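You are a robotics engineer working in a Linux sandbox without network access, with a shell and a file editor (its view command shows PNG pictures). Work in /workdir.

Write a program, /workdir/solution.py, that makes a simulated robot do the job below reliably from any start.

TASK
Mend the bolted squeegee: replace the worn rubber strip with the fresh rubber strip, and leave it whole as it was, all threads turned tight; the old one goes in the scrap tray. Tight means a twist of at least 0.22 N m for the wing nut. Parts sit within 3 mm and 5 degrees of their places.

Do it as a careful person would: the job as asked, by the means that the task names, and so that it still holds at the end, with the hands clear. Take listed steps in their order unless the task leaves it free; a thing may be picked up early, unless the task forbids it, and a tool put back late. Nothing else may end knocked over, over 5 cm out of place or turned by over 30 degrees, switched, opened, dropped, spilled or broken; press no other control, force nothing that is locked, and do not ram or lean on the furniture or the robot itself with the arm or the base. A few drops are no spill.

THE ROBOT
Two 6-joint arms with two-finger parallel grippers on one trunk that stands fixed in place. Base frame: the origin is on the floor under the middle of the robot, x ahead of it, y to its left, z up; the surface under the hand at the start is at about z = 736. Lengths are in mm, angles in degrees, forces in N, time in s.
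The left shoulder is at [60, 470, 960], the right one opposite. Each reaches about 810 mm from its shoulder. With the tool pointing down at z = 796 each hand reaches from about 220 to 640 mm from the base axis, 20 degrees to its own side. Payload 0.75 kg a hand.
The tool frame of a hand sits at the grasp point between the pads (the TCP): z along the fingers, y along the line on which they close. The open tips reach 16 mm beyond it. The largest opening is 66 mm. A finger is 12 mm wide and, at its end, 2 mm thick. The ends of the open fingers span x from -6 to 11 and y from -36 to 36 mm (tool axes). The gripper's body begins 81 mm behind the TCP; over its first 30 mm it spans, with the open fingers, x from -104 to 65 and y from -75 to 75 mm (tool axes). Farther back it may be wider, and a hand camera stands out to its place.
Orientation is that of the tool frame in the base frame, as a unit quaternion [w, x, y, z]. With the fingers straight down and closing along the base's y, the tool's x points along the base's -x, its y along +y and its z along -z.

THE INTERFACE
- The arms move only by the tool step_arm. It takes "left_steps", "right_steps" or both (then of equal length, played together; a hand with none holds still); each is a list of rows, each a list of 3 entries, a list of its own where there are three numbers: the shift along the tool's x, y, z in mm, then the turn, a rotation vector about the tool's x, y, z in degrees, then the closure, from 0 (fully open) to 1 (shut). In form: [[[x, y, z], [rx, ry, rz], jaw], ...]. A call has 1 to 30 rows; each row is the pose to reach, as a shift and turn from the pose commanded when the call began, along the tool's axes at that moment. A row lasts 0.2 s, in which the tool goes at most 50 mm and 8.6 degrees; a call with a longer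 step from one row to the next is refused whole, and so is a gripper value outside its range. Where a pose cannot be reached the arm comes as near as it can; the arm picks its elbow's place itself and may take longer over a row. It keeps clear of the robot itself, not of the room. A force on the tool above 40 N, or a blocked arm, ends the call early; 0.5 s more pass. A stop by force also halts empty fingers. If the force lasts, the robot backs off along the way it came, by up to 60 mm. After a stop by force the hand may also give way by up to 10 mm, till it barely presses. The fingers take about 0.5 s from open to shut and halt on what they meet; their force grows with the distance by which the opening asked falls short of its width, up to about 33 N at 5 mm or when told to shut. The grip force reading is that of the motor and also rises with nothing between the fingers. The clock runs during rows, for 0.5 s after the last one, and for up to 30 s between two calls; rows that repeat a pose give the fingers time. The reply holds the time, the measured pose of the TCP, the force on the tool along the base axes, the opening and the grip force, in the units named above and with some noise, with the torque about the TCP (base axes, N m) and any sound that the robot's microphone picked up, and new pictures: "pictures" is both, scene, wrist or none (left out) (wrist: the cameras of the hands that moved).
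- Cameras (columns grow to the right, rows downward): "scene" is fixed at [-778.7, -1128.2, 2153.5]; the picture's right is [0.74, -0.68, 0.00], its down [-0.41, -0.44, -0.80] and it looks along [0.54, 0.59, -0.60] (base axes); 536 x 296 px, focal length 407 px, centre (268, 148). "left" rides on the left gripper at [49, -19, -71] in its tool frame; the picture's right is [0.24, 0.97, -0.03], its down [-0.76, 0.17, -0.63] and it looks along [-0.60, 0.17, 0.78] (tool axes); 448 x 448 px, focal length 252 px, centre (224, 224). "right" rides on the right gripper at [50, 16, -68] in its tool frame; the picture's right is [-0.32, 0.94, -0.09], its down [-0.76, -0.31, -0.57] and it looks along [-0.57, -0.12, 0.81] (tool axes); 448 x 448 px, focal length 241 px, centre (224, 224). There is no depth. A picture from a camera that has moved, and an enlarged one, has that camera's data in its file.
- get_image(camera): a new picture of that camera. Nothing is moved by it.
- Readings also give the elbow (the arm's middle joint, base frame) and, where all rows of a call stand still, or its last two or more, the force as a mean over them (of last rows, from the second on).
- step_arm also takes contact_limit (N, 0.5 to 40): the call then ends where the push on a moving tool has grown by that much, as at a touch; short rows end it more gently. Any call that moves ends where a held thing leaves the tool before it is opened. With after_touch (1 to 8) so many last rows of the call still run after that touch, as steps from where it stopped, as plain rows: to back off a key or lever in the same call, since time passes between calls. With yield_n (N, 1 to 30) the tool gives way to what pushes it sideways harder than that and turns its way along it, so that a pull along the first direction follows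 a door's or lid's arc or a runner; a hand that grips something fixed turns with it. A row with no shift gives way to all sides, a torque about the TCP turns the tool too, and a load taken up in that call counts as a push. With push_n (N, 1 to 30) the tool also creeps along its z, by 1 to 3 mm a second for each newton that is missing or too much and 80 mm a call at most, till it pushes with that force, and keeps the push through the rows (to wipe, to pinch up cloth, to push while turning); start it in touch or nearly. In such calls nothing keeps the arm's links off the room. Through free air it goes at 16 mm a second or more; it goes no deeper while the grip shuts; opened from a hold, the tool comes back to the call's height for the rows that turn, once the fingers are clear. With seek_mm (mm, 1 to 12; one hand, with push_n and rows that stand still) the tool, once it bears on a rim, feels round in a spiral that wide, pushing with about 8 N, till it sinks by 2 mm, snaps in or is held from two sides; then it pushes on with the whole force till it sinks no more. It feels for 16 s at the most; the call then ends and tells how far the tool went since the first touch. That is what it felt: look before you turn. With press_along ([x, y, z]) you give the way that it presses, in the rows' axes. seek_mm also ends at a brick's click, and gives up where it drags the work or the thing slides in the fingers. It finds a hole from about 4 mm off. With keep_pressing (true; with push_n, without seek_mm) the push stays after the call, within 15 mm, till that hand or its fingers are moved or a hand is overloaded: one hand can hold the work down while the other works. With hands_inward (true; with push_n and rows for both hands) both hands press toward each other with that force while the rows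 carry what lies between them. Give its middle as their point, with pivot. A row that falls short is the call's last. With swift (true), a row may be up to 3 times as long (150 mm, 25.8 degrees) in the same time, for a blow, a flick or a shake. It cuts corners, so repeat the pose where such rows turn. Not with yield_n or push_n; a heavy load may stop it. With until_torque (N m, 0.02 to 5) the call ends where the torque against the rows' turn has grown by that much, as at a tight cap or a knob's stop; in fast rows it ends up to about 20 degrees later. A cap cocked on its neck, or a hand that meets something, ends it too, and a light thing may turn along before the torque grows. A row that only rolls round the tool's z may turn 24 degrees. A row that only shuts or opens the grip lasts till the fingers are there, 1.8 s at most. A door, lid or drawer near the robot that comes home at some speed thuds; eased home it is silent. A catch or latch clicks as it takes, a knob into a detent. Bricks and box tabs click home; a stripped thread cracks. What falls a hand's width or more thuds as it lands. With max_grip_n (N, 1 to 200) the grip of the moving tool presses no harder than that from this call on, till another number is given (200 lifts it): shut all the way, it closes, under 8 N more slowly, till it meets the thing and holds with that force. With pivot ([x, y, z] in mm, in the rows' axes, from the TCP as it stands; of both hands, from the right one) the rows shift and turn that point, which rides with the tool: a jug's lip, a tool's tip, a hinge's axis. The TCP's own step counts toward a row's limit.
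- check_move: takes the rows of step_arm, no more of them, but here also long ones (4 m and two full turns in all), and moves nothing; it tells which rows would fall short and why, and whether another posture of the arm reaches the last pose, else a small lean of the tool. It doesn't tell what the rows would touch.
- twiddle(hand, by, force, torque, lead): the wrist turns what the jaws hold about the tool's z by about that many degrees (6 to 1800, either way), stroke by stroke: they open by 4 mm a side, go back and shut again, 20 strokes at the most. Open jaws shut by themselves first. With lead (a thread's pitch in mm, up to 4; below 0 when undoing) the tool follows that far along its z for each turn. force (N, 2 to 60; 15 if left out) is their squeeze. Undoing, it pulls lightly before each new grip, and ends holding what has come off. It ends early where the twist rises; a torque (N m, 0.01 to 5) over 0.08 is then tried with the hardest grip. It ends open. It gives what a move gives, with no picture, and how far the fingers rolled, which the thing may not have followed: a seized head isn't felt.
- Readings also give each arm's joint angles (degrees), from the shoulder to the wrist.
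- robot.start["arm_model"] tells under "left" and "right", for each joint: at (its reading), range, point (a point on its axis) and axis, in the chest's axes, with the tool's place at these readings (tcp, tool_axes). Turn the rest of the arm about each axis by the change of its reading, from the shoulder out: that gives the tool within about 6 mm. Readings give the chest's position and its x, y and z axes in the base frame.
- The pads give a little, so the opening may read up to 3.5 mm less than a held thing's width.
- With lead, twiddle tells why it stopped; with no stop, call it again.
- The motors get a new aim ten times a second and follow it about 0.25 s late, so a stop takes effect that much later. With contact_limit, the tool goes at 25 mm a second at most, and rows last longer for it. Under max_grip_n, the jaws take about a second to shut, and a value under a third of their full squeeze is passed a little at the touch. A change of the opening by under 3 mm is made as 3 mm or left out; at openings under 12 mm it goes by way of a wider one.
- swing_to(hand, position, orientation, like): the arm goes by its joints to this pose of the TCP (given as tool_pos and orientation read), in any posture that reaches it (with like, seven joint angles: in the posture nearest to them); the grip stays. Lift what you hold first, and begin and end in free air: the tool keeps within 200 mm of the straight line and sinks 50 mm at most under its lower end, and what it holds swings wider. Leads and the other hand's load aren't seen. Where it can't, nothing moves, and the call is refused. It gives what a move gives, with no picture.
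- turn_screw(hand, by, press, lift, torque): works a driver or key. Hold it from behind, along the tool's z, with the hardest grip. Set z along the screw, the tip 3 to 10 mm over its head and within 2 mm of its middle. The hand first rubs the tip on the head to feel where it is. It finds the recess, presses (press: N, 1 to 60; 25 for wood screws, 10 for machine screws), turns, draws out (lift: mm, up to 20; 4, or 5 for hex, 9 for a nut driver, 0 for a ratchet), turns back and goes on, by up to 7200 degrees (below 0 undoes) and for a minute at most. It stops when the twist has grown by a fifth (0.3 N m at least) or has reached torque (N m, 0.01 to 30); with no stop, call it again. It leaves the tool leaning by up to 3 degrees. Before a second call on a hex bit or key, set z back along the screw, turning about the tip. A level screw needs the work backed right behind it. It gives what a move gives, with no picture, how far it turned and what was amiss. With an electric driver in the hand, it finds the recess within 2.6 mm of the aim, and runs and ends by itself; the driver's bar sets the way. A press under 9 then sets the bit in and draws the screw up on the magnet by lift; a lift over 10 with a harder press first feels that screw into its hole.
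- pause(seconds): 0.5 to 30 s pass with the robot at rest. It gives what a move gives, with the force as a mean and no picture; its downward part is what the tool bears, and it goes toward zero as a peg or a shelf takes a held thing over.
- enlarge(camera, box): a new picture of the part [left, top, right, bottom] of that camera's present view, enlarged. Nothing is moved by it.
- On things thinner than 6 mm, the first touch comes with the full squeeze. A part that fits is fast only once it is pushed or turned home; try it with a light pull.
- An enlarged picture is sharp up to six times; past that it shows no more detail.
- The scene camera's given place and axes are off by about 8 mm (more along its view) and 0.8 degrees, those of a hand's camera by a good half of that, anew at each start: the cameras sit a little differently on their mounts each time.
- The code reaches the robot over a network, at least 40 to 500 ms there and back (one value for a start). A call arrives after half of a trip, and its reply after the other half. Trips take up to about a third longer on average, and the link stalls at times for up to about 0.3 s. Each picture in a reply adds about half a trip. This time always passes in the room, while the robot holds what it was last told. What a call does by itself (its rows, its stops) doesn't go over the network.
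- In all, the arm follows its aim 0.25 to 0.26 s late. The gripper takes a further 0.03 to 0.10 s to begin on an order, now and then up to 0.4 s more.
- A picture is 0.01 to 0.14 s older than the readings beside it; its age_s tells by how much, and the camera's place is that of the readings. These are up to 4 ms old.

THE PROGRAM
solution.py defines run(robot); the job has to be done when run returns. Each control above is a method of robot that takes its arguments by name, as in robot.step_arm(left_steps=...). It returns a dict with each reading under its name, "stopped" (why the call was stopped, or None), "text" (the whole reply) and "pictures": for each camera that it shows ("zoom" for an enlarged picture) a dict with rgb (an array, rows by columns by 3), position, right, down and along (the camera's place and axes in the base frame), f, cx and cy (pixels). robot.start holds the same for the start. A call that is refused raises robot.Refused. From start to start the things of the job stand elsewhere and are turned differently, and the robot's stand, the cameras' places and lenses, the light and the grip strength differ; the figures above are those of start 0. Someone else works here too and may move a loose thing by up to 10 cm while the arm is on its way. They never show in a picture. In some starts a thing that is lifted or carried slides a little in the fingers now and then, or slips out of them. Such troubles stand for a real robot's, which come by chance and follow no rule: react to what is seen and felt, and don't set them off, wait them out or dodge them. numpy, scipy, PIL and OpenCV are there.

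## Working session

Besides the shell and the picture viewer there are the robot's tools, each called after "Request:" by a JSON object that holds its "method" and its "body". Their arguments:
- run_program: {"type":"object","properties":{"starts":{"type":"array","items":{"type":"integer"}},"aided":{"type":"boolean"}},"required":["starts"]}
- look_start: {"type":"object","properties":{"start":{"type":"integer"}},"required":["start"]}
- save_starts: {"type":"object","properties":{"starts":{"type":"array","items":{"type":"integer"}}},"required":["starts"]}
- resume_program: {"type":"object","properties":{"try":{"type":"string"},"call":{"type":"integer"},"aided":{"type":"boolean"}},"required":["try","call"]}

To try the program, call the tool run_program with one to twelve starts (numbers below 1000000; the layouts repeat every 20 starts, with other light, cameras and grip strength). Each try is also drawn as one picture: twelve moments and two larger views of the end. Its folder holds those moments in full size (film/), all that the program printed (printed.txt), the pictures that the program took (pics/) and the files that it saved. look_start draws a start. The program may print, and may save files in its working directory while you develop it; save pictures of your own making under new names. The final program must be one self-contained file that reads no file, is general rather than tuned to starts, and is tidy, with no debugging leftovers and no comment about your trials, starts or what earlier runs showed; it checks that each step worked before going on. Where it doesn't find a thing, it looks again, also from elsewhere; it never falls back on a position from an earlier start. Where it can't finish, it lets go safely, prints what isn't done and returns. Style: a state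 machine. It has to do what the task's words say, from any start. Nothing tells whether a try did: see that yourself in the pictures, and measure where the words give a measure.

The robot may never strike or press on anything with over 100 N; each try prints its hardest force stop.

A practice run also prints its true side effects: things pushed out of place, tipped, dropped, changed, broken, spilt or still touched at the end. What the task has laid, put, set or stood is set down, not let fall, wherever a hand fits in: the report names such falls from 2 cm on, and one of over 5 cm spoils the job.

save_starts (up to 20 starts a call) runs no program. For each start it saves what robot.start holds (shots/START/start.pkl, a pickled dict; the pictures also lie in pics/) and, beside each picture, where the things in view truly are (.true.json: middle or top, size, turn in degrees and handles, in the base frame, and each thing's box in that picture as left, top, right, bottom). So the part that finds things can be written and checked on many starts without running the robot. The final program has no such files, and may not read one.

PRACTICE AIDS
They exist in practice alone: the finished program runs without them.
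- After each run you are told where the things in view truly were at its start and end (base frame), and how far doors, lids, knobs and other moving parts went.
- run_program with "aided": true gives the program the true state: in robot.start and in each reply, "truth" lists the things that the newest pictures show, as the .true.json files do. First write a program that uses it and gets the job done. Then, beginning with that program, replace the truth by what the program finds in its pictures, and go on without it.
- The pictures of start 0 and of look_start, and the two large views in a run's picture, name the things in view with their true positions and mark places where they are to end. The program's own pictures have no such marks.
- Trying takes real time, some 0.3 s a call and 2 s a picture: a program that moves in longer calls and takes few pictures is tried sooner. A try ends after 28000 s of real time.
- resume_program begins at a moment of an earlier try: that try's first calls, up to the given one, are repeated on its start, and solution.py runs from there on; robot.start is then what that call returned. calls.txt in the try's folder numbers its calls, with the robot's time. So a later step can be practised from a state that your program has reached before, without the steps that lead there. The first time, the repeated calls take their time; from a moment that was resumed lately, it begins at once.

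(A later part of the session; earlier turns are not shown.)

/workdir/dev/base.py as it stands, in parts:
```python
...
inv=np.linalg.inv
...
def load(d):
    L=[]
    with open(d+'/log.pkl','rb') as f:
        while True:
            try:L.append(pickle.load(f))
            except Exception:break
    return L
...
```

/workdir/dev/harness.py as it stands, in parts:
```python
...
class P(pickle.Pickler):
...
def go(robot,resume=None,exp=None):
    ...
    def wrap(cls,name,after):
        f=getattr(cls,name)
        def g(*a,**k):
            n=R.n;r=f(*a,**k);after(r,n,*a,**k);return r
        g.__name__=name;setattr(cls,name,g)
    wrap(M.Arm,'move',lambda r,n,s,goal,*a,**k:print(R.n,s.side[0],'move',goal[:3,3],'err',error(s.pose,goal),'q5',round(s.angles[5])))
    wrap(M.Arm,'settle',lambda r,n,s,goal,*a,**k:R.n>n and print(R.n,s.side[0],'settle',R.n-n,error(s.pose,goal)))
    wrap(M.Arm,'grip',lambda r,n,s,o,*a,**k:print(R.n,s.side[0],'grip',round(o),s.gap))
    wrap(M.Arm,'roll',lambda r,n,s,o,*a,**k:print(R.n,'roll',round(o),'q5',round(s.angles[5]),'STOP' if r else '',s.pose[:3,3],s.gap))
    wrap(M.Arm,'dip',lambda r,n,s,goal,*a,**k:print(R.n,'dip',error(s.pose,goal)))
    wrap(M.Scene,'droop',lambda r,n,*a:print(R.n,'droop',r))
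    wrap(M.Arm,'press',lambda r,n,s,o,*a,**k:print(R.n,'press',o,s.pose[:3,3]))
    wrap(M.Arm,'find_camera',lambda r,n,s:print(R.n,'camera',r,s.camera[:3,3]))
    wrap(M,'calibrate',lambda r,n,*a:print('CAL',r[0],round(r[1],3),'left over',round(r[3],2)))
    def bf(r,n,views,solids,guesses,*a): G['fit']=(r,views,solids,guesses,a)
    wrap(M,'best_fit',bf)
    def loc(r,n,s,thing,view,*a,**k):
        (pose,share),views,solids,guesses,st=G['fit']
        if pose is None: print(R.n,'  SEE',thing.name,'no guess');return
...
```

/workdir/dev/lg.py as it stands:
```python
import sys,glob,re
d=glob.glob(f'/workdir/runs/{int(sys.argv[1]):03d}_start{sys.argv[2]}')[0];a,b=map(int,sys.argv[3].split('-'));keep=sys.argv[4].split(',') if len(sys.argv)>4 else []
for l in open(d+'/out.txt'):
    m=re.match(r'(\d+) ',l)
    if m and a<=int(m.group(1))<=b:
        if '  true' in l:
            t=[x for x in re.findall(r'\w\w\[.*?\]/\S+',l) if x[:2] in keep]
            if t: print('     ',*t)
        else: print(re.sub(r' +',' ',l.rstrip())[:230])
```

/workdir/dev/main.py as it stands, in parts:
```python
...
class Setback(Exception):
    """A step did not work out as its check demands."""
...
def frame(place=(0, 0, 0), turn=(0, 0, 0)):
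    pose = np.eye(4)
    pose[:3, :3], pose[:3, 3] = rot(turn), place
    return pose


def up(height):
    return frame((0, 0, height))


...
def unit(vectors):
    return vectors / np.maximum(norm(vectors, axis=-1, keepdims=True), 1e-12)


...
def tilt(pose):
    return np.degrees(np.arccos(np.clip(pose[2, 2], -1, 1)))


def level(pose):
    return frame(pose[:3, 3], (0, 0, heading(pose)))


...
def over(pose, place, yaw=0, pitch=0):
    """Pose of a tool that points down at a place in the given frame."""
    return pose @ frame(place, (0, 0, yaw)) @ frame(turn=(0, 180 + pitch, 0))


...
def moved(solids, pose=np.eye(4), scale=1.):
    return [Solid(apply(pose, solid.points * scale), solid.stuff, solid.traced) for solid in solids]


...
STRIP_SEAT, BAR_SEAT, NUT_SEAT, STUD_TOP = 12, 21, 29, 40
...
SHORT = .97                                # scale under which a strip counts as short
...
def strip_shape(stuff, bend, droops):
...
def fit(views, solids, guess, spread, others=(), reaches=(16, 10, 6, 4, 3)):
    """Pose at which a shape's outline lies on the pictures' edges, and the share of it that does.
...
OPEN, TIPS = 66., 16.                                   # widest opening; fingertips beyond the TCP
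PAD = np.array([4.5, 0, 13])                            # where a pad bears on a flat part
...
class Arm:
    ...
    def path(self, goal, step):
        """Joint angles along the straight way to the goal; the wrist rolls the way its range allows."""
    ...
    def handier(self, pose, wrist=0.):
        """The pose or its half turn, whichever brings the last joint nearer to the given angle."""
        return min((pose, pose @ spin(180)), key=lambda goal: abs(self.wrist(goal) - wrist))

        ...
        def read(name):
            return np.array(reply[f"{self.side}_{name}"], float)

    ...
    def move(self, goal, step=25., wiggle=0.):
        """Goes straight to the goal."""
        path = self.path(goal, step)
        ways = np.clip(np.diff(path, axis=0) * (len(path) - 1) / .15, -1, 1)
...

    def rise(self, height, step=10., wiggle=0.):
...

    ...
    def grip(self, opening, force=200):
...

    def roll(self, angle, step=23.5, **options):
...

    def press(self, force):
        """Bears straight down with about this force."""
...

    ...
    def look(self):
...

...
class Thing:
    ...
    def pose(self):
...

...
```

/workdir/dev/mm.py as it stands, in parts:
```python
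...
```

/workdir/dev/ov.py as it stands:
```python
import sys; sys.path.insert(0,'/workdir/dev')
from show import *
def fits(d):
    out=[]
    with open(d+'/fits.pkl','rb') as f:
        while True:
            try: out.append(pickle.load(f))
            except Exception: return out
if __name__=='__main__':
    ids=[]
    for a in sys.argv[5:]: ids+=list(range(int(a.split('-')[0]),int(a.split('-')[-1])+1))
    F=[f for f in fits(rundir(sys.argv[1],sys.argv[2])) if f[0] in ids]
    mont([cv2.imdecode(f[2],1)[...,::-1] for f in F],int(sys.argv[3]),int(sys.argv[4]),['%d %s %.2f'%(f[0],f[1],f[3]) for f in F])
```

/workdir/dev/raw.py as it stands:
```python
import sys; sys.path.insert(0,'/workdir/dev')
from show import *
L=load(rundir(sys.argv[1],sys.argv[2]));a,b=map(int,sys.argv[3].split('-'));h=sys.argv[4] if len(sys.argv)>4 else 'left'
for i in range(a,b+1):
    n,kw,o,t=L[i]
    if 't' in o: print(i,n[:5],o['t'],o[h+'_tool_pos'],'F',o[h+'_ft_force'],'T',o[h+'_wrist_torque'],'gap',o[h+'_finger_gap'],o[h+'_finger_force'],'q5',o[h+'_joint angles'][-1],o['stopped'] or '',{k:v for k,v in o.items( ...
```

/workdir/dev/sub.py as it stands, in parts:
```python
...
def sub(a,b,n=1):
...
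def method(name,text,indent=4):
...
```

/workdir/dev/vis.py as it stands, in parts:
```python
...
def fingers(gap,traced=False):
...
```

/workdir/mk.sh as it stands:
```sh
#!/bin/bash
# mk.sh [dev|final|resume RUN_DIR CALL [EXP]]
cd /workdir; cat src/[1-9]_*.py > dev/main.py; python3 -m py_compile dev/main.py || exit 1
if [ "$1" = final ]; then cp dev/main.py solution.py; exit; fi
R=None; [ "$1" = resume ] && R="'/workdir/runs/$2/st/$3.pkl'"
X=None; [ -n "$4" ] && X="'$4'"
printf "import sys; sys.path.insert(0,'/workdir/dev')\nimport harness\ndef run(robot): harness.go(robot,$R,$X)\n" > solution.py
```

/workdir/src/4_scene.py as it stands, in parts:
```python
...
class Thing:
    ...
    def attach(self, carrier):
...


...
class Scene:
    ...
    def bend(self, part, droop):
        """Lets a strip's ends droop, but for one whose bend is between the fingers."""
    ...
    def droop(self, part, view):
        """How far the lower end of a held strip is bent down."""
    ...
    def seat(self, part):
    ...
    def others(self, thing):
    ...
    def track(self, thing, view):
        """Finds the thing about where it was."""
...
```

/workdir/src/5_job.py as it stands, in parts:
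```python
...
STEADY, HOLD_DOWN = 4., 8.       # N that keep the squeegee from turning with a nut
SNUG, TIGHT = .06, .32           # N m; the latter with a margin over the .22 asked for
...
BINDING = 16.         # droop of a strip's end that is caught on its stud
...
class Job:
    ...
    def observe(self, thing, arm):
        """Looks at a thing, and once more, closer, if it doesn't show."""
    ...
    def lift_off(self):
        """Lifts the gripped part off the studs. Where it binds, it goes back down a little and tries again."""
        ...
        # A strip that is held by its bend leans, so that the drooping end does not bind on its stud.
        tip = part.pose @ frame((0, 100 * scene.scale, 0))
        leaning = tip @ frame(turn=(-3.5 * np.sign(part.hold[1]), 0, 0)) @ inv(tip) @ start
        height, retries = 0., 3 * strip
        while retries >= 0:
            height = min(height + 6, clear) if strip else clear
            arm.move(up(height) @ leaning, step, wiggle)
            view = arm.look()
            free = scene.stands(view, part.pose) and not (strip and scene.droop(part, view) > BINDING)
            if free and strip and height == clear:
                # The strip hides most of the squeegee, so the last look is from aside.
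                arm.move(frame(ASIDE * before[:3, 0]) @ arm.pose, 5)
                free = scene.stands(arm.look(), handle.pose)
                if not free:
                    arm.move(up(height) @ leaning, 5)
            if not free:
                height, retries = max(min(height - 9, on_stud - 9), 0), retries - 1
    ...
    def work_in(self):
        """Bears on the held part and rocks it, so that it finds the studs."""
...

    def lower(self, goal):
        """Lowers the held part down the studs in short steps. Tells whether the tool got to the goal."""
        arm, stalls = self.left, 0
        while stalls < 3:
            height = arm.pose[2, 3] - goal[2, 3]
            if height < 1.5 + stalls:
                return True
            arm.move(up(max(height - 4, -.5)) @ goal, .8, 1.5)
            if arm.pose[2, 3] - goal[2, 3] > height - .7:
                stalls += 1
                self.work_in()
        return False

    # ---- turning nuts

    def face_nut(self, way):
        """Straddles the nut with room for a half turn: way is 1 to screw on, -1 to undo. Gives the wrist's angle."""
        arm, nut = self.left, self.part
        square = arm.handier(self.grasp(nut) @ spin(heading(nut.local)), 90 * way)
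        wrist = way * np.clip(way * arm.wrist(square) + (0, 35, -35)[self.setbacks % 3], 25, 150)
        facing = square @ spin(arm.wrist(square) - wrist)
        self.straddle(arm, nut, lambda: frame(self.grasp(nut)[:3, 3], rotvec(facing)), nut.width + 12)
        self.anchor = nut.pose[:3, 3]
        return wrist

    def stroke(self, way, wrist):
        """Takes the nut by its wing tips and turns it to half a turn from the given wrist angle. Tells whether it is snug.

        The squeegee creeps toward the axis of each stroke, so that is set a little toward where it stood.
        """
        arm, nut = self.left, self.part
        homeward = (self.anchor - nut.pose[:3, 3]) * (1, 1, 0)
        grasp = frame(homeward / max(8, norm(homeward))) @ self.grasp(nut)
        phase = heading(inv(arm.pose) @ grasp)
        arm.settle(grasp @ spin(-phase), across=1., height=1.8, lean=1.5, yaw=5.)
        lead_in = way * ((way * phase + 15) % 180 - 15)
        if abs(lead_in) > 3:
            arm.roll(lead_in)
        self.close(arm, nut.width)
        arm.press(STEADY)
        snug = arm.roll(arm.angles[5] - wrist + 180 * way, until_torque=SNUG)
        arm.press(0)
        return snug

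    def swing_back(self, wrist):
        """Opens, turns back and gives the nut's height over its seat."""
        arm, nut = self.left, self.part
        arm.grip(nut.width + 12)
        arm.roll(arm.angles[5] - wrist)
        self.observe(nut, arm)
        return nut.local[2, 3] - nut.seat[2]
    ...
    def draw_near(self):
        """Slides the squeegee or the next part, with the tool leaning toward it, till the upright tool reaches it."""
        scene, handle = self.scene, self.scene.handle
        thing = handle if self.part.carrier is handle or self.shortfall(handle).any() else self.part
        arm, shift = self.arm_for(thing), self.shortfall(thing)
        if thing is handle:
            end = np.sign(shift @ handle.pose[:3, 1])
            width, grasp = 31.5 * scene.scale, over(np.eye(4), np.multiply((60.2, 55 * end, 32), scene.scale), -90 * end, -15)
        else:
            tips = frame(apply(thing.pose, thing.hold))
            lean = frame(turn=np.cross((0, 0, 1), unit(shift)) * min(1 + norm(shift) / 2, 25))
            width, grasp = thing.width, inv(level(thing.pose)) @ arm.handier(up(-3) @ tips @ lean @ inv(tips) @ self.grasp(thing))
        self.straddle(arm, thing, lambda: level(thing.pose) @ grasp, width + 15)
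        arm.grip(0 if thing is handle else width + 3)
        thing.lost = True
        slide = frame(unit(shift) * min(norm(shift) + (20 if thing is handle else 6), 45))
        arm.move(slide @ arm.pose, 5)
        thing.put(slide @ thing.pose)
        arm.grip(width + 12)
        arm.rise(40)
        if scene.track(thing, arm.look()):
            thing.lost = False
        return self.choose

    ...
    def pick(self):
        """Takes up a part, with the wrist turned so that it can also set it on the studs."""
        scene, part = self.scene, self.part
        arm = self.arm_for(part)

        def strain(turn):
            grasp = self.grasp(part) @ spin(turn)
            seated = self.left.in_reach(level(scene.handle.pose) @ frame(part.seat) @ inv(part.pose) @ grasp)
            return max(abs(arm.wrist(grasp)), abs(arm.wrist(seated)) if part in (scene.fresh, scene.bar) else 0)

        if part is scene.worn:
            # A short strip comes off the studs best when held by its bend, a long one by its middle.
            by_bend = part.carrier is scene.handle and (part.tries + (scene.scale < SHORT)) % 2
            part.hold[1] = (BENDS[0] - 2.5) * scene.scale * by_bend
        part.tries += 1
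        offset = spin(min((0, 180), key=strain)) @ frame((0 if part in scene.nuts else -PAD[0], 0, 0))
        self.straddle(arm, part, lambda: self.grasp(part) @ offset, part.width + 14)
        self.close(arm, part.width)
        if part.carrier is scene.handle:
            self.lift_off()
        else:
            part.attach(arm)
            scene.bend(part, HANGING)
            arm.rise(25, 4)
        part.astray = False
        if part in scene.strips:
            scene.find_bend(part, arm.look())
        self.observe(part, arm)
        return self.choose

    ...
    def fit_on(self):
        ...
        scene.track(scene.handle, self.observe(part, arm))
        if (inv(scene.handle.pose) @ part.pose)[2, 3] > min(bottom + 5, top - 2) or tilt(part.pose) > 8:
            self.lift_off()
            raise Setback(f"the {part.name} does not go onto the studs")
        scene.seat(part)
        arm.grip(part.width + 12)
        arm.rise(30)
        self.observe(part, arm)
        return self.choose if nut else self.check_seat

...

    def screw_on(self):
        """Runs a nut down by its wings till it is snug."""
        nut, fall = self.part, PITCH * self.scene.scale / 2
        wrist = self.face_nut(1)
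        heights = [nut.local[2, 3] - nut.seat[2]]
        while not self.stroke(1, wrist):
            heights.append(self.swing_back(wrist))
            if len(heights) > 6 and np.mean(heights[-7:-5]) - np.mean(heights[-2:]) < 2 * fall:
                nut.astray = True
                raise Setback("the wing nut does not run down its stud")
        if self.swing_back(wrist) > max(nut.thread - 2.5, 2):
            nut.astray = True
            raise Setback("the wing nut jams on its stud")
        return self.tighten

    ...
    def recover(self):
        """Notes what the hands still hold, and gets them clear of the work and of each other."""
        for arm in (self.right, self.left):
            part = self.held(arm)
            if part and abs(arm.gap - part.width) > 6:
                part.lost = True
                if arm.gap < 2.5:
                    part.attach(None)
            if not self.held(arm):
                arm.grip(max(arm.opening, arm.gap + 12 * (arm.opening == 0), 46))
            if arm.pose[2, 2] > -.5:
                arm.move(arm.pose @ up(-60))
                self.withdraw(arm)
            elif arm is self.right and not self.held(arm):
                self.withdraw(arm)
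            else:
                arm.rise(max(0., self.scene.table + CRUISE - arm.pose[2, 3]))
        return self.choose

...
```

```bash
cd /workdir && python3 dev/lg.py 37 23 504-530 wo,bo | grep -v SEE | cut -c1-140; python3 dev/mm.py 3 400 37:24:550o 37:23:519,523,526 37:26:509
```

```text
      bo[372, 125, 754]/-66/0 wo[336, 109, 751]/-66/0
504 === STATE pick worn strip
505 l move [433.5 424.5 834.8] err [ 0.5 -1.1 1.9 0. -0.2 0.1] q5 -81
506 l move [323.2 129.9 834.8] err [ 3.3 -0.9 0.1 -0.1 -0.1 0.1] q5 -12
507 l move [323.2 129.9 793.7] err [ 2.4 0.3 0. -0.2 -0.2 0.1] q5 -12
      bo[372, 125, 754]/-66/0 wo[336, 109, 751]/-66/0
509 l move [322.8 130.3 784.1] err [ 1.7 -0. 0.9 -0.1 -0.1 0.1] q5 -13
510 l move [322.8 130.3 764.1] err [-0.9 1.1 -0.3 0.2 0.3 0.1] q5 -12
      bo[372, 125, 754]/-66/0 wo[336, 109, 751]/-66/0
513 l settle 2 [-0.2 0.1 0.2 0.1 0.2 -0.1]
514 l grip 0 44.9
516 l move [322.6 130.8 774.6] err [-0. -0.3 1.4 -0.2 -0.1 -0.3] q5 -13
      bo[372, 127, 754]/-65/0 wo[336, 110, 760]/-66/3
517 droop 9
519 l move [322.6 130.8 780.6] err [ 1.8 -0.4 0.8 -0. -0.2 -0.3] q5 -13
      bo[371, 127, 754]/-65/0 wo[334, 110, 766]/-66/3
520 droop 9
522 l move [322.6 130.8 786.6] err [-0.6 -0.1 1.4 -0.2 0.1 0.4] q5 -14
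      bo[373, 126, 756]/-66/2 wo[337, 110, 770]/-66/0
523 droop 9
525 l move [322.6 130.8 792.6] err [ 1.7 -0.9 1.8 -0.2 -0.4 -1.1] q5 -12
      bo[369, 127, 758]/-65/6 wo[335, 111, 775]/-65/0
527 l move [322.6 130.8 783.6] err [ 1.4 -1.5 1.5 -0.4 -0.1 0.8] q5 -14
529 l move [322.6 130.8 789.6] err [ 0.6 -0.7 1.9 -0.3 -0.2 -0. ] q5 -13
      bo[371, 127, 757]/-66/3 wo[336, 110, 772]/-66/0
530 droop 12
```

View /workdir/pics/m.png

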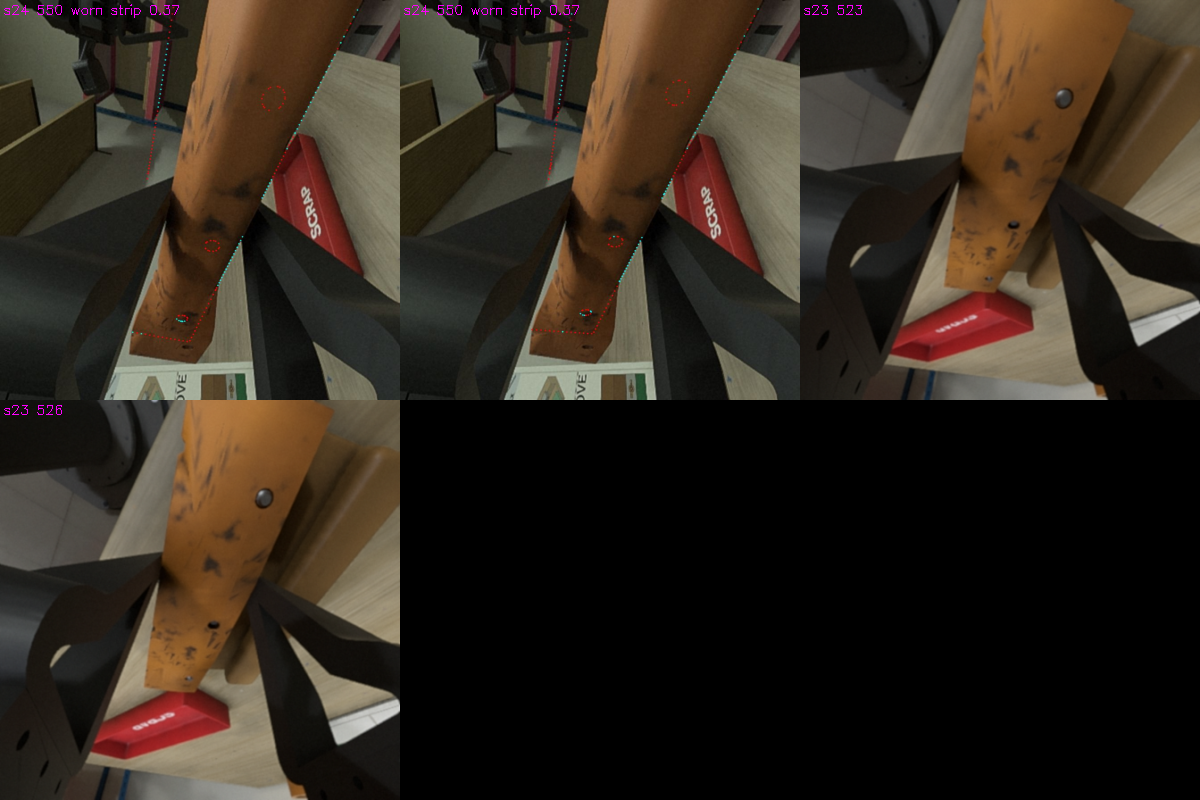

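```bash
cd /workdir && python3 dev/lg.py 37 21 1163-1175 wi | cut -c1-150; python3 dev/lg.py 37 21 1455-1462 wi | cut -c1-150; python3 - <<'EOF'
import sys; sys.path.insert(0,'/workdir/dev')
import pickle, numpy as np
import main as M
from main import *
u=pickle.Unpickler(open('/workdir/runs/037_start21/st/'+sorted(__import__('os').listdir('/workdir/runs/037_start21/st'),key=lambda s:int(s[:-4]))[-3],'rb'));u.persistent_load=lambda i:None;d,name=u.load()
L=d['left'];print(name,L.points,L.wrist_place,L.limits,d['part'].pose[:3,3])
EOF
```

```text
1163 l move [382.9 65.9 826. ] err [-1.8 0.9 -1.9 -0.1 0.2 -0.3] q5 25
1164 l move [575.9 241.3 826. ] err [ 1. 0.4 0.3 -0. 0.2 0.2] q5 18
1165 l move [575.9 241.3 795.1] err [ 1.2 -0.1 2.8 -0. -0.2 0. ] q5 18
      wi[416, 129, 771]/177/0 wi[382, 63, 771]/143/0 wi[626, 234, 753]/-95/0
1166 SEE wing nut 0.00 FAIL [576. 241.2 740.2] h 94.3 d [ 0. -0.1 0. 0. 0. -0.1]
1167 SEE wing nut 0.00 FAIL [576. 241.3 740.2] h 94.6 d [ 0. 0.1 0. -0. 0. 0.2]
1167 !!! SETBACK pick the wing nut is not where it was
1167 === STATE recover wing nut
1168 r grip 58 58.0
1169 r move [ 300. -423. 976.] err [-0.2 0.4 1.9 0.2 -0.3 0. ] q5 14
1170 l grip 51 50.8
1171 l move [574.8 241.3 826. ] err [-0.3 0.2 -2.2 0. 0.1 -0.1] q5 18
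1172 l move [480. 241.3 846. ] err [ 0.7 -0.5 1.5 -0. 0. -0. ] q5 23
      wi[416, 129, 771]/177/0 wi[382, 63, 771]/143/0 wi[626, 234, 753]/-95/0
1173 SEE wing nut 0.72 [628.9 237.6 736. ] h -15.0 d [-0.3 -1.7 -0.5 -2.1 0.8 5. ]
1173 SEE wing nut 0.73 [628.9 237.4 736. ] h -14.6 d [ 0. -0.1 -0. -0.3 0.1 0.4]
1173 === STATE draw_near wing nut
1174 l move [624.1 240.6 826. ] err [ 2.5 -1.4 2.9 -0.3 -0.5 0.1] q5 3
1175 l move [624.1 240.6 786.9] err [ 2.7 -1.3 3.3 -0.2 -0.7 -0. ] q5 3
      wi[416, 129, 771]/177/0 wi[382, 63, 771]/143/0 wi[632, 258, 753]/-103/0
1455 SEE wing nut 0.00 FAIL [592.3 275.7 738.1] h 167.1 d [-0.1 1.3 -0.1 -1.2 -0.1 0.6]
1456 l move [589.6 273. 826. ] err [-1.7 0.7 -4.2 0. 0. 0. ] q5 4
1457 l move [480. 274.4 846. ] err [-0.9 -0.7 0.6 -0. 0.1 -0.1] q5 20
      wi[416, 129, 771]/177/0 wi[382, 63, 771]/143/0 wi[632, 258, 753]/-103/0
1458 SEE wing nut 0.68 [625.9 263.7 741.3] h -101.4 d [-2.2 -0.7 -2.3 1.1 -0.1 -1. ]
1458 SEE wing nut 0.65 [625.8 263.7 741.2] h -101.2 d [-0. -0. -0.1 -0. -0.1 0.1]
1458 === STATE draw_near wing nut
1458 !!! SETBACK draw_near the left hand cannot reach its goal
1458 === STATE recover wing nut
1459 r grip 58 58.0
1460 r move [ 300. -423. 976.] err [ 0.3 0.5 2.6 0.2 -0.4 -0.1] q5 14
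1461 l grip 48 47.3
1462 l move [480.9 275.2 845.5] err [ 0.5 -0.5 0.5 -0.1 -0.1 0. ] q5 20
1462 === STATE draw_near wing nut
1462 !!! SETBACK draw_near the left hand cannot reach its goal
1462 === STATE recover wing nut
recover [[  60.2  470.   912. ]
 [  60.2  470.   960. ]
 [ 143.8  365.1 1234.9]
 [ 268.4  208.6 1236.8]
 [ 330.7  130.4 1237.7]
 [ 329.8  131.5 1133. ]] [-1.43631240e-01  3.85219513e-02 -1.99717195e+02] [[-175.  175.]
 [-104.   70.]
 [   2.  178.]
 [-175.  175.]
 [-105.  126.]
 [-175.  175.]] [625.84706694 263.72069584 741.24601006]
```

```bash
cd /workdir && python3 dev/lg.py 37 21 1176-1212 wi | sed 's/wi\[416, 129, 771\]\/177\/0 wi\[382, 63, 771\]\/143\/0//' | cut -c1-130; grep -c "STATE draw_near" runs/037_start21/out.txt
```

```text
       wi[626, 234, 753]/-95/0
1176 SEE wing nut 0.83 [628. 237. 737.5] h -7.5 d [-0.9 -0.4 1.5 2.1 0.9 7.1]
1177 l move [622.8 239.5 778.3] err [ 0.8 -1.3 1.5 -0.2 -0.3 0.1] q5 14
1178 l move [622.8 239.5 758.3] err [-1. -0.4 -2.2 0.1 0.1 -0. ] q5 14
       wi[626, 234, 753]/-95/0
1179 SEE wing nut 0.76 [627.2 237.1 738.4] h -6.7 d [-0.8 0.1 0.9 0.8 -0.3 0.8]
1189 l settle 10 [-0.6 -0.2 -1.1 0.4 0.2 0.1]
1190 l grip 39 38.6
1191 l move [580.8 256.8 760.1] err [-0.2 0.3 -3.1 0. 0.2 -0. ] q5 14
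1192 l grip 48 47.6
1193 l move [580.5 255.7 803.2] err [-1.5 0.2 -4.5 -0. 0.2 -0.1] q5 14
       wi[626, 235, 753]/-95/0
1194 SEE wing nut 0.00 FAIL [584.6 254.5 737.6] h -6.5 d [-0.9 0.4 -0.8 -0.3 -0.6 0.2]
1195 l move [581.9 255.5 826. ] err [-1.1 0.7 -4.3 0.2 0.3 -0. ] q5 14
1196 l move [480. 254.1 846. ] err [-1.1 0.8 1.4 -0.3 -0.1 0. ] q5 22
       wi[626, 235, 753]/-95/0
1197 SEE wing nut 0.77 [628.4 238.3 736.5] h -13.1 d [-0.5 -2. -0.1 -3.1 0.4 6.9]
1197 SEE wing nut 0.79 [628.3 238.2 736.5] h -12.6 d [-0. -0.1 -0. -0.2 -0.1 0.5]
1197 === STATE draw_near wing nut
1198 l move [623.3 241.7 826. ] err [ 2.4 -1.4 2. -0.3 -0.8 0. ] q5 4
1199 l move [623.3 241.7 787.3] err [ 1.9 -0. 2. -0.1 -0.6 0.4] q5 3
       wi[626, 235, 753]/-95/0
1200 SEE wing nut 0.83 [628.4 238.1 737.5] h -7.5 d [ 0.1 -0.1 1. 2.7 1.5 5.1]
1201 l move [623.1 241.1 778.3] err [ 0.8 0.5 1.2 -0.1 -0.2 0.2] q5 11
1202 l move [623.1 241.1 758.3] err [-1.3 1.2 -2.9 0.1 0.1 -0.2] q5 12
       wi[627, 235, 753]/-95/0
1203 SEE wing nut 0.78 [627.5 238.2 738.5] h -7.4 d [-1. 0.1 1. 0.6 0.3 0.2]
17
```

```bash
cd /workdir && cat > dev/p1.py <<'EOF'
import sys; sys.path.insert(0,'/workdir/dev')
from sub import *
sub("(part.tries + (scene.scale < SHORT)) % 2","scene.scale + (0, .02, -.02)[part.tries % 3] < SHORT")
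method('droop','''
    def droops(self, part, view):
        """How far each end of a held strip is bent down."""
        def share(droop, side):
            solids = moved(strip_shape(part.shape[0].stuff, self.bend_at, (droop, droop)), scale=self.scale)
            for solid in solids:
                solid.traced = solid.middle[1] * side > 10
            return fit([view], solids, part.pose, (1, .7, .7, .3, 3, 2), self.others(part), (5, 4, 3))[1]

        return [max(range(-15, 31, 3), key=lambda droop: share(droop, side) - abs(droop) / 500) for side in (-1, 1)]
''')
sub("scene.droop(part, view) > BINDING","max(scene.droops(part, view)) > BINDING")
method('lower','''
    def lower(self, goal):
        """Lowers the held part down the studs in short steps, till it is at the goal, sticks, or shifts in the fingers."""
        arm, gap, stalls = self.left, self.left.gap, 0
        while arm.pose[2, 3] > goal[2, 3] + 2 and stalls < 2 and abs(arm.gap - gap) < 1:
            height = arm.pose[2, 3] - goal[2, 3]
            arm.move(up(max(height - 3.5, 0)) @ goal, .5, 2.)
            if arm.pose[2, 3] - goal[2, 3] > height - .7:
                stalls += 1
                self.work_in()

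    def is_on(self, height):
        """Whether the held part is seen to be on the studs, no higher than this."""
        scene, arm, part = self.scene, self.left, self.part
        view, droops = arm.look(), [0]
        if part in scene.strips:
            droops = scene.droops(part, view)
            scene.bend(part, np.mean(droops))
        if not scene.track(part, view):
            return False
        scene.track(scene.handle, view)
        return (inv(scene.handle.pose) @ part.pose)[2, 3] < height and tilt(part.pose) < 12 and min(droops) > -7
''')
s=open('/workdir/src/5_job.py').read()
a=s.index("        if nut:\n            self.work_in()");b=s.index("    def screw_on")
s=s[:a]+'''        if nut:
            self.work_in()
            if part.pose[2, 3] < scene.handle.pose[2, 3] + top - 1.5:
                arm.roll(arm.angles[5] + 140, until_torque=2 * SNUG)
            arm.press(0)
        else:
            self.lower(goal(top - 10))
        if abs(arm.gap - part.width) > 6:
            part.attach(None)
            part.lost = True
            raise Setback(f"the {part.name} has twisted out of the fingers")
        if not self.is_on(top - 2):
            self.lift_off()
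            raise Setback(f"the {part.name} does not go onto the studs")
        if not nut:
            self.lower(goal(bottom))
        scene.seat(part)
        arm.grip(part.width + 12)
        arm.rise(40)
        return self.choose if nut else self.press_home

    def press_home(self):
        """Presses the strip or the bar down round each stud, till it is felt to lie flat there."""
        scene, arm, part = self.scene, self.left, self.part
        top = (NUT_SEAT if part is scene.bar else BAR_SEAT) * scene.scale
        arm.grip(14)
        for _ in range(3):
            proud = []
            for nut in sorted(scene.nuts, key=lambda nut: abs(nut.seat[1])):
                goal = over(level(scene.handle.pose), (0, nut.seat[1], top + TIPS), part.yaw)
                goal = arm.handier(goal, arm.angles[5]) @ frame((-PAD[0], 0, 0))
                arm.move(up(35) @ goal)
                arm.move(up(2) @ goal, 4)
                arm.press(2 * HOLD_DOWN)
                proud.append(arm.pose[2, 3] - goal[2, 3])
                arm.move(up(35) @ goal, 10)
            if max(np.abs(proud)) < 4:
                self.observe(part, arm)
                return self.choose
        part.lost = part.astray = True
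        raise Setback(f"the {part.name} does not lie flat on the studs")

'''+s[b:]
open('/workdir/src/5_job.py','w').write(s)
sub("arm.grip(max(arm.opening, arm.gap + 12 * (arm.opening == 0), 46))","arm.grip(max(arm.opening, self.scene.worn.width + 8))")
sub('''        arm.grip(0 if thing is handle else width + 3)
''','''        # A flat part would roll over in a grip that leans sideways, so it is pushed by one finger.
        sideways = thing in (scene.bar, *scene.strips) and abs(unit(shift) @ arm.pose[:3, 1]) > .55
        arm.grip(width + 3 if sideways else 0)
''')
h=open('/workdir/dev/harness.py').read()
h=h.replace("wrap(M.Scene,'droop',","wrap(M.Scene,'droops',").replace("check_seat","press_home")
open('/workdir/dev/harness.py','w').write(h)
EOF
python3 dev/p1.py && ./mk.sh dev && echo 8 > dev/limit && rm -rf runs/030_* runs/036_* runs/038_* runs/039_* runs/04[0-3]_*
```

```text
(no output)
```

Request:
{"method": "run_program", "body": {"starts": [21,22,23,25,30,31,32,33], "aided": true}}

```text
start 21: the program ran to its end; ended at 1274 s after 780 calls; force stops 0; side effects: none; picture: runs/044_start21/film.png
truly, at the start (base frame, mm): bolted squeegee middle [430.0, 34.0, 751.0], turned -126.0 degrees; fresh rubber strip middle [395.0, 336.0, 753.0], turned -94.0 degrees; clamp bar middle [405.0, 53.0, 756.0], turned -126.0 degrees; wing nut middle [448.0, 112.0, 772.0], turned 67.0 degrees; wing nut middle [405.0, 53.0, 772.0], turned -126.0 degrees; wing nut middle [361.0, -7.0, 772.0], turned -7.0 degrees; worn rubber strip middle [394.0, 60.0, 747.0], turned -126.0 degrees; scrap top [469.0, -267.0, 734.0], turned -84.0 degrees; squeegee parts board middle [505.0, 328.0, 741.0], turned -94.0 degrees; scrap tray middle [469.0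, -267.0, 745.0], turned -84.0 degrees
truly, at the end (base frame, mm): bolted squeegee middle [423.0, 41.0, 751.0], turned -125.0 degrees; fresh rubber strip middle [397.0, 336.0, 753.0], turned -95.0 degrees; clamp bar middle [474.0, 331.0, 754.0], turned -94.0 degrees; wing nut middle [588.0, 405.0, 753.0], turned -95.0 degrees; wing nut middle [580.0, 322.0, 753.0], turned -95.0 degrees; wing nut middle [572.0, 238.0, 753.0], turned -94.0 degrees; worn rubber strip middle [466.0, -266.0, 739.0], turned 95.0 degrees; scrap top [469.0, -267.0, 734.0], turned -84.0 degrees; squeegee parts board middle [505.0, 328.0, 741.0], turned -94.0 degrees; scrap tray middle [469.0, -267.0, 745.0], turned -84.0 degrees
655 fit_on: ped in row 4 (left hand): the held t; 669 pick: fingers shut on 16 mm, not on 50 mm; 684 pick: fresh strip is not where it was; 706 pick: ped in row 8 (left hand): the held t; 722 pick: fingers shut on 16 mm, not on 50 mm; 737 pick: ped in row 1 (left hand): the held t; 744 pick: fresh strip is not where it was; 762 pick: fresh strip is not where it was; Not done: the wing nut is not fast in its place.

start 22: the program ran to its end; ended at 1057 s after 651 calls; force stops 5, the hardest at 51 N; side effects: sq board was pushed out of place; picture: runs/044_start22/film.png
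truly, at the start (base frame, mm): bolted squeegee middle [437.0, 70.0, 758.0], turned -97.0 degrees; fresh rubber strip middle [394.0, 345.0, 760.0], turned -94.0 degrees; clamp bar middle [406.0, 74.0, 763.0], turned -97.0 degrees; wing nut middle [416.0, 144.0, 778.0], turned 90.0 degrees; wing nut middle [407.0, 74.0, 778.0], turned 153.0 degrees; wing nut middle [398.0, 4.0, 778.0], turned 94.0 degrees; worn rubber strip middle [394.0, 76.0, 754.0], turned -97.0 degrees; scrap top [429.0, -253.0, 741.0], turned -100.0 degrees; squeegee parts board middle [500.0, 338.0, 747.0], turned -94.0 degrees; scrap tray middle [429.0, -253.0, 752.0], turned -100.0 degrees
truly, at the end (base frame, mm): bolted squeegee middle [516.0, 257.0, 769.0], turned 168.0 degrees; fresh rubber strip middle [279.0, 418.0, 758.0], turned -98.0 degrees; clamp bar middle [522.0, 286.0, 774.0], turned 168.0 degrees; wing nut middle [498.0, 444.0, 759.0], turned -106.0 degrees; wing nut middle [475.0, 366.0, 759.0], turned 75.0 degrees; wing nut middle [453.0, 301.0, 794.0], turned -95.0 degrees; worn rubber strip middle [524.0, 299.0, 765.0], turned 168.0 degrees; scrap top [429.0, -253.0, 741.0], turned -100.0 degrees; squeegee parts board middle [405.0, 386.0, 747.0], turned -105.0 degrees; scrap tray middle [429.0, -253.0, 752.0], turned -100.0 degrees
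488 pick: clamp bar is not where it was; 547 pick: ped in row 20 (left hand): the held ; 605 pick: ped in row 2 (left hand): the force ; 616 pick: ped in row 2 (left hand): the force ; 625 pick: ped in row 5 (left hand): the force ; 634 pick: ped in row 5 (left hand): the force ; 643 pick: ped in row 5 (left hand): the force ; Not done: the wing nut is not fast in its place.

start 23: the program ran to its end; ended at 1942 s after 1229 calls; force stops 0; side effects: none; picture: runs/044_start23/film.png
truly, at the start (base frame, mm): bolted squeegee middle [376.0, 126.0, 754.0], turned -67.0 degrees; fresh rubber strip middle [364.0, 425.0, 756.0], turned -88.0 degrees; clamp bar middle [350.0, 115.0, 759.0], turned -67.0 degrees; wing nut middle [324.0, 175.0, 772.0], turned -67.0 degrees; wing nut middle [350.0, 115.0, 773.0], turned 48.0 degrees; wing nut middle [376.0, 54.0, 772.0], turned -67.0 degrees; worn rubber strip middle [339.0, 110.0, 751.0], turned -67.0 degrees; scrap top [445.0, -141.0, 739.0], turned -99.0 degrees; scrap tray middle [445.0, -141.0, 750.0], turned -99.0 degrees; squeegee parts board middle [463.0, 430.0, 745.0], turned -88.0 degrees
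truly, at the end (base frame, mm): bolted squeegee middle [366.0, 148.0, 754.0], turned -61.0 degrees; fresh rubber strip middle [331.0, 130.0, 751.0], turned -61.0 degrees; clamp bar middle [341.0, 135.0, 759.0], turned -61.0 degrees; wing nut middle [309.0, 193.0, 772.0], turned -58.0 degrees; wing nut middle [341.0, 135.0, 772.0], turned 81.0 degrees; wing nut middle [372.0, 77.0, 772.0], turned -103.0 degrees; worn rubber strip middle [448.0, -139.0, 743.0], turned 80.0 degrees; scrap top [453.0, -139.0, 739.0], turned -99.0 degrees; squeegee parts board middle [463.0, 430.0, 745.0], turned -88.0 degrees; scrap tray middle [453.0, -139.0, 750.0], turned -99.0 degrees
554 pick: worn strip binds on the studs; Done: the fresh strip is clamped, the wing nuts are tight an

start 25: the program ran to its end; ended at 1489 s after 1069 calls; force stops 0; side effects: none; picture: runs/044_start25/film.png
truly, at the start (base frame, mm): bolted squeegee middle [380.0, 206.0, 770.0], turned -73.0 degrees; fresh rubber strip middle [293.0, 453.0, 772.0], turned -85.0 degrees; clamp bar middle [352.0, 198.0, 775.0], turned -73.0 degrees; wing nut middle [332.0, 264.0, 789.0], turned -73.0 degrees; wing nut middle [352.0, 198.0, 790.0], turned 51.0 degrees; wing nut middle [372.0, 132.0, 790.0], turned -31.0 degrees; worn rubber strip middle [341.0, 194.0, 766.0], turned -73.0 degrees; scrap top [415.0, -68.0, 754.0], turned -83.0 degrees; scrap tray middle [415.0, -68.0, 764.0], turned -83.0 degrees; squeegee parts board middle [396.0, 462.0, 760.0], turned -85.0 degrees; leaflet middle [708.0, 237.0, 883.0], turned -87.0 degrees
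truly, at the end (base frame, mm): bolted squeegee middle [357.0, 220.0, 770.0], turned -89.0 degrees; fresh rubber strip middle [316.0, 219.0, 766.0], turned -89.0 degrees; clamp bar middle [328.0, 219.0, 775.0], turned -89.0 degrees; wing nut middle [327.0, 288.0, 789.0], turned -72.0 degrees; wing nut middle [328.0, 220.0, 789.0], turned -78.0 degrees; wing nut middle [329.0, 151.0, 789.0], turned -1.0 degrees; worn rubber strip middle [413.0, -76.0, 758.0], turned 96.0 degrees; scrap top [416.0, -67.0, 754.0], turned -84.0 degrees; squeegee parts board middle [396.0, 462.0, 760.0], turned -85.0 degrees
Done: the fresh strip is clamped, the wing nuts are tight an

start 30: the program ran to its end; ended at 1794 s after 1348 calls; force stops 0; side effects: none; picture: runs/044_start30/film.png
truly, at the start (base frame, mm): bolted squeegee middle [394.0, 103.0, 756.0], turned -117.0 degrees; fresh rubber strip middle [319.0, 376.0, 758.0], turned -83.0 degrees; clamp bar middle [366.0, 117.0, 761.0], turned -117.0 degrees; wing nut middle [399.0, 181.0, 778.0], turned 6.0 degrees; wing nut middle [366.0, 117.0, 776.0], turned -117.0 degrees; wing nut middle [333.0, 53.0, 776.0], turned -117.0 degrees; worn rubber strip middle [355.0, 123.0, 753.0], turned -117.0 degrees; scrap top [456.0, -145.0, 739.0], turned -58.0 degrees; scrap tray middle [456.0, -145.0, 750.0], turned -58.0 degrees; squeegee parts board middle [426.0, 389.0, 746.0], turned -83.0 degrees; leaflet middle [744.0, 180.0, 868.0], turned -85.0 degrees
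truly, at the end (base frame, mm): bolted squeegee middle [380.0, 122.0, 756.0], turned -101.0 degrees; fresh rubber strip middle [338.0, 131.0, 753.0], turned -102.0 degrees; clamp bar middle [350.0, 128.0, 761.0], turned -101.0 degrees; wing nut middle [364.0, 199.0, 776.0], turned 30.0 degrees; wing nut middle [350.0, 128.0, 776.0], turned -155.0 degrees; wing nut middle [335.0, 57.0, 776.0], turned 168.0 degrees; worn rubber strip middle [454.0, -143.0, 744.0], turned 122.0 degrees; scrap top [458.0, -144.0, 739.0], turned -59.0 degrees; squeegee parts board middle [426.0, 389.0, 746.0], turned -83.0 degrees; scrap tray middle [458.0, -144.0, 750.0], turned -59.0 degrees
1179 fit_on: wing nut does not go onto the studs; Done: the fresh strip is clamped, the wing nuts are tight an

start 31: the program ran to its end; ended at 1888 s after 1327 calls; force stops 0; side effects: none; picture: runs/044_start31/film.png
truly, at the start (base frame, mm): bolted squeegee middle [408.0, 100.0, 765.0], turned -69.0 degrees; fresh rubber strip middle [421.0, 407.0, 767.0], turned -92.0 degrees; clamp bar middle [381.0, 90.0, 770.0], turned -69.0 degrees; wing nut middle [357.0, 151.0, 783.0], turned -69.0 degrees; wing nut middle [381.0, 90.0, 784.0], turned -157.0 degrees; wing nut middle [405.0, 28.0, 783.0], turned -69.0 degrees; worn rubber strip middle [370.0, 85.0, 762.0], turned -69.0 degrees; scrap top [505.0, -180.0, 750.0], turned -86.0 degrees; scrap tray middle [505.0, -180.0, 761.0], turned -86.0 degrees; squeegee parts board middle [521.0, 404.0, 756.0], turned -92.0 degrees
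truly, at the end (base frame, mm): bolted squeegee middle [384.0, 117.0, 765.0], turned -69.0 degrees; fresh rubber strip middle [347.0, 102.0, 762.0], turned -68.0 degrees; clamp bar middle [358.0, 106.0, 770.0], turned -69.0 degrees; wing nut middle [333.0, 169.0, 783.0], turned 99.0 degrees; wing nut middle [358.0, 107.0, 783.0], turned 103.0 degrees; wing nut middle [382.0, 45.0, 783.0], turned -80.0 degrees; worn rubber strip middle [505.0, -184.0, 754.0], turned 95.0 degrees; scrap top [512.0, -178.0, 750.0], turned -86.0 degrees; squeegee parts board middle [521.0, 404.0, 756.0], turned -92.0 degrees; scrap tray middle [512.0, -178.0, 761.0], turned -86.0 degrees
741 fit_on: clamp bar does not go onto the studs; 780 fit_on: clamp bar does not go onto the studs; 819 fit_on: clamp bar does not go onto the studs; Done: the fresh strip is clamped, the wing nuts are tight an

start 32: the program ran to its end; ended at 1690 s after 993 calls; force stops 0; side effects: none; picture: runs/044_start32/film.png
truly, at the start (base frame, mm): bolted squeegee middle [429.0, 164.0, 754.0], turned -89.0 degrees; fresh rubber strip middle [392.0, 488.0, 756.0], turned -92.0 degrees; clamp bar middle [398.0, 163.0, 760.0], turned -89.0 degrees; wing nut middle [397.0, 236.0, 777.0], turned -123.0 degrees; wing nut middle [398.0, 163.0, 776.0], turned 33.0 degrees; wing nut middle [399.0, 90.0, 775.0], turned -89.0 degrees; worn rubber strip middle [386.0, 163.0, 751.0], turned -89.0 degrees; scrap top [460.0, -130.0, 738.0], turned -99.0 degrees; scrap tray middle [460.0, -130.0, 748.0], turned -99.0 degrees; squeegee parts board middle [501.0, 484.0, 744.0], turned -92.0 degrees
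truly, at the end (base frame, mm): bolted squeegee middle [432.0, 171.0, 754.0], turned -82.0 degrees; fresh rubber strip middle [389.0, 165.0, 751.0], turned -81.0 degrees; clamp bar middle [419.0, 173.0, 765.0], turned -67.0 degrees; wing nut middle [372.0, 224.0, 763.0], turned -35.0 degrees; wing nut middle [575.0, 480.0, 756.0], turned -93.0 degrees; wing nut middle [569.0, 398.0, 756.0], turned -92.0 degrees; worn rubber strip middle [457.0, -130.0, 742.0], turned 81.0 degrees; scrap top [460.0, -129.0, 738.0], turned -99.0 degrees; squeegee parts board middle [501.0, 484.0, 744.0], turned -92.0 degrees; scrap tray middle [460.0, -129.0, 748.0], turned -99.0 degrees
698 screw_on: wing nut is not where it was; Not done: the wing nut is not fast in its place.

start 33: the program ran to its end; ended at 1755 s after 1112 calls; force stops 0; side effects: none; picture: runs/044_start33/film.png
truly, at the start (base frame, mm): bolted squeegee middle [456.0, 86.0, 760.0], turned -68.0 degrees; fresh rubber strip middle [415.0, 407.0, 762.0], turned -86.0 degrees; clamp bar middle [427.0, 74.0, 765.0], turned -68.0 degrees; wing nut middle [400.0, 142.0, 781.0], turned -72.0 degrees; wing nut middle [427.0, 74.0, 781.0], turned 22.0 degrees; wing nut middle [454.0, 7.0, 781.0], turned -145.0 degrees; worn rubber strip middle [415.0, 70.0, 757.0], turned -68.0 degrees; scrap top [528.0, -178.0, 743.0], turned -95.0 degrees; squeegee parts board middle [524.0, 413.0, 750.0], turned -86.0 degrees; scrap tray middle [528.0, -178.0, 754.0], turned -95.0 degrees
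truly, at the end (base frame, mm): bolted squeegee middle [406.0, 149.0, 760.0], turned -59.0 degrees; fresh rubber strip middle [369.0, 126.0, 756.0], turned -59.0 degrees; clamp bar middle [380.0, 133.0, 765.0], turned -59.0 degrees; wing nut middle [342.0, 195.0, 780.0], turned -32.0 degrees; wing nut middle [380.0, 133.0, 780.0], turned -135.0 degrees; wing nut middle [417.0, 70.0, 780.0], turned 43.0 degrees; worn rubber strip middle [535.0, -173.0, 748.0], turned 84.0 degrees; scrap top [532.0, -175.0, 743.0], turned -97.0 degrees; squeegee parts board middle [524.0, 413.0, 750.0], turned -86.0 degrees; scrap tray middle [532.0, -175.0, 754.0], turned -97.0 degrees
622 fit_on: clamp bar does not go onto the studs; Done: the fresh strip is clamped, the wing nuts are tight an
```

```bash
cd /workdir && python3 dev/lg.py 44 21 648-686 fr | grep -v " r " | cut -c1-150; python3 dev/raw.py 44 21 649-655 | cut -c1-200; python3 dev/mm.py 3 400 44:21:662,664,667o
```

```text
      fr[395, 336, 753]/-94/0
648 SEE fresh strip 0.96 [406.7 338. 746.5] h -4.3 d [-0.2 0.3 0. 0.2 -0.1 0.1]
649 l settle 1 [-0.5 0.1 1. -0.1 0.1 0.1]
650 l grip 0 50.2
651 l move [394.3 335.2 788.7] err [-1.3 0.1 0.1 0. 0.1 -0.2] q5 -72
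      fr[397, 337, 774]/-94/0
      fr[397, 337, 774]/-94/0
653 SEE fresh strip 0.96 [408.7 338.5 771.6] h -4.2 d [ 0.7 0.6 0.2 0.3 0.2 -0.1] loc [ 4.3 12.8 17. ]
653 === STATE fit_on fresh strip
655 !!! SETBACK fit_on stopped in row 4 (left hand): the held thing left the tool; the commanded pose is now the measured one
655 === STATE recover fresh strip
658 l grip 58 58.6
659 l move [395.2 335.2 824.3] err [ 0.5 -0.6 0. -0.2 -0.2 -0. ] q5 -72
660 l move [409.1 338.4 964.3] err [-1.1 1.2 1.7 -0.2 -0. 0.1] q5 17
      fr[396, 338, 753]/-94/0
661 SEE fresh strip 0.96 [408.1 338.3 742.4] h -4.1 d [-1. -4.1 7.7 -0.3 -0.2 -4.1]
661 SEE fresh strip 0.96 [408.1 338.3 742.7] h -4.1 d [-0. -0. 0.3 0. -0.1 -0. ]
661 === STATE pick fresh strip
662 l move [395.1 334.7 824.3] err [ 1.7 -0.8 0.3 -0.2 -0.5 -0.2] q5 -72
663 l move [395.1 334.7 790.8] err [ 1.8 -0.6 -1. -0.1 -0.1 -0.1] q5 -72
      fr[396, 338, 753]/-94/0
664 SEE fresh strip 0.93 [408.5 339.1 746.4] h -4.0 d [ 0.4 0.8 3.7 0.8 -1.2 0.1]
665 l move [395.2 335.3 784.2] err [ 1.3 -1. 0.3 -0.1 -0.3 -0. ] q5 -70
666 l move [395.2 335.3 764.2] err [ 2.2 -1.3 1.4 -0.2 -0.6 0.1] q5 -70
      fr[396, 338, 753]/-94/0
667 SEE fresh strip 0.75 [408.3 339.2 746.3] h -4.1 d [-0.2 0.1 -0.1 -0.9 -3.4 -0.1]
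668 l settle 1 [ 0.5 -0.4 0.4 0.6 -0.5 -0.1]
669 l grip 0 15.9
669 !!! SETBACK pick the fingers shut on 16 mm, not on 50 mm
669 === STATE recover fresh strip
672 l grip 58 58.6
673 l move [392.4 336.7 824.3] err [-2.2 0.3 -0.8 -0.2 0.2 -0.2] q5 -70
673 === STATE pick fresh strip
674 l move [394. 335.7 793.3] err [ 1. -0.1 0.9 -0.1 -0.2 0.2] q5 -69
      fr[395, 338, 753]/-94/0
675 SEE fresh strip 0.90 [407.6 339.6 746.3] h -3.7 d [-0.7 0.4 0. 0.9 3.7 0.4]
676 l move [394.4 335.7 784.1] err [-0.1 0.9 0.3 0. 0.1 0.1] q5 -70
677 l move [394.4 335.7 764.1] err [ 1. -1.4 1.3 -0.3 -0.2 -0.3] q5 -70
      fr[395, 338, 753]/-94/0
678 SEE fresh strip 0.78 [407.3 339.7 746.4] h -3.7 d [-0.3 0.1 0. -0.8 -3.5 -0.1]
679 l settle 1 [-0.3 0.2 -0.5 0.5 -0.5 0.3]
680 l grip 0 49.9
681 l move [393.5 335.9 789.4] err [-1.7 0.4 -1.4 0.3 0.2 0.1] q5 -71
      fr[394, 338, 797]/-94/5
      fr[394, 338, 797]/-94/5
683 SEE fresh strip 0.21 FAIL [407.5 351.3 772.4] h -2.6 d [-2.4 0.2 -0.2 1.9 -0.4 1.4] loc [ 4.9 12.1 19. ]
683 SEE fresh strip 0.29 FAIL [407.8 343.5 775.7] h -4.5 d [-1.6 -2.3 1.7 -1.6 -1.8 -0.8] loc [ 4.9 12.1 19. ]
684 SEE fresh strip 0.03 FAIL [410. 351. 772.8] h -3.9 d [ 0.1 -0.1 0.2 0. 0. -0.1] loc [ 4.9 12.1 19. ]
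684 SEE fresh strip 0.26 FAIL [408.5 342.1 777. ] h -0.1 d [-0.5 3. 4.3 -2.8 -2.4 3.4] loc [ 4.9 12.1 19. ]
684 !!! SETBACK pick the fresh strip is not where it was
684 === STATE recover fresh strip
649 step_ 1079.7 [395.3, 332.2, 766.7] F [3.8, -3.2, -5.3] T [0.1, 0.26, -0.02] gap 66.1 0.1 q5 -72.2  {"left joints allow a turn about the tool's z of": [100.0, -240.0]}
650 step_ 1081.3 [395.3, 333.1, 766.7] F [0.9, -0.1, 0.3] T [-0.03, 0.05, 0.05] gap 50.2 28.1 q5 -72.2  {"left joints allow a turn about the tool's z of": [100.0, -240.0]}
651 step_ 1083.7 [396.3, 333.0, 791.7] F [-0.1, 0.8, -8.4] T [-0.1, -0.29, 0.0] gap 50.2 28.4 q5 -72.1  {"left joints allow a turn about the tool's z of": [100.0, -240.0]}
654 step_ 1086.4 [396.6, 332.7, 827.2] F [1.8, -1.6, 0.7] T [0.12, 0.1, -0.01] gap 0.0 21.4 q5 -72.2 stopped in row 4 (left hand): the held thing left the tool; the commanded pose is now the measured 
655 swing 1087.4 [396.3, 332.8, 827.2] F [-5.5, 2.0, -2.8] T [-0.07, -0.35, -0.05] gap 0.0 21.4 q5 -72.2  
```

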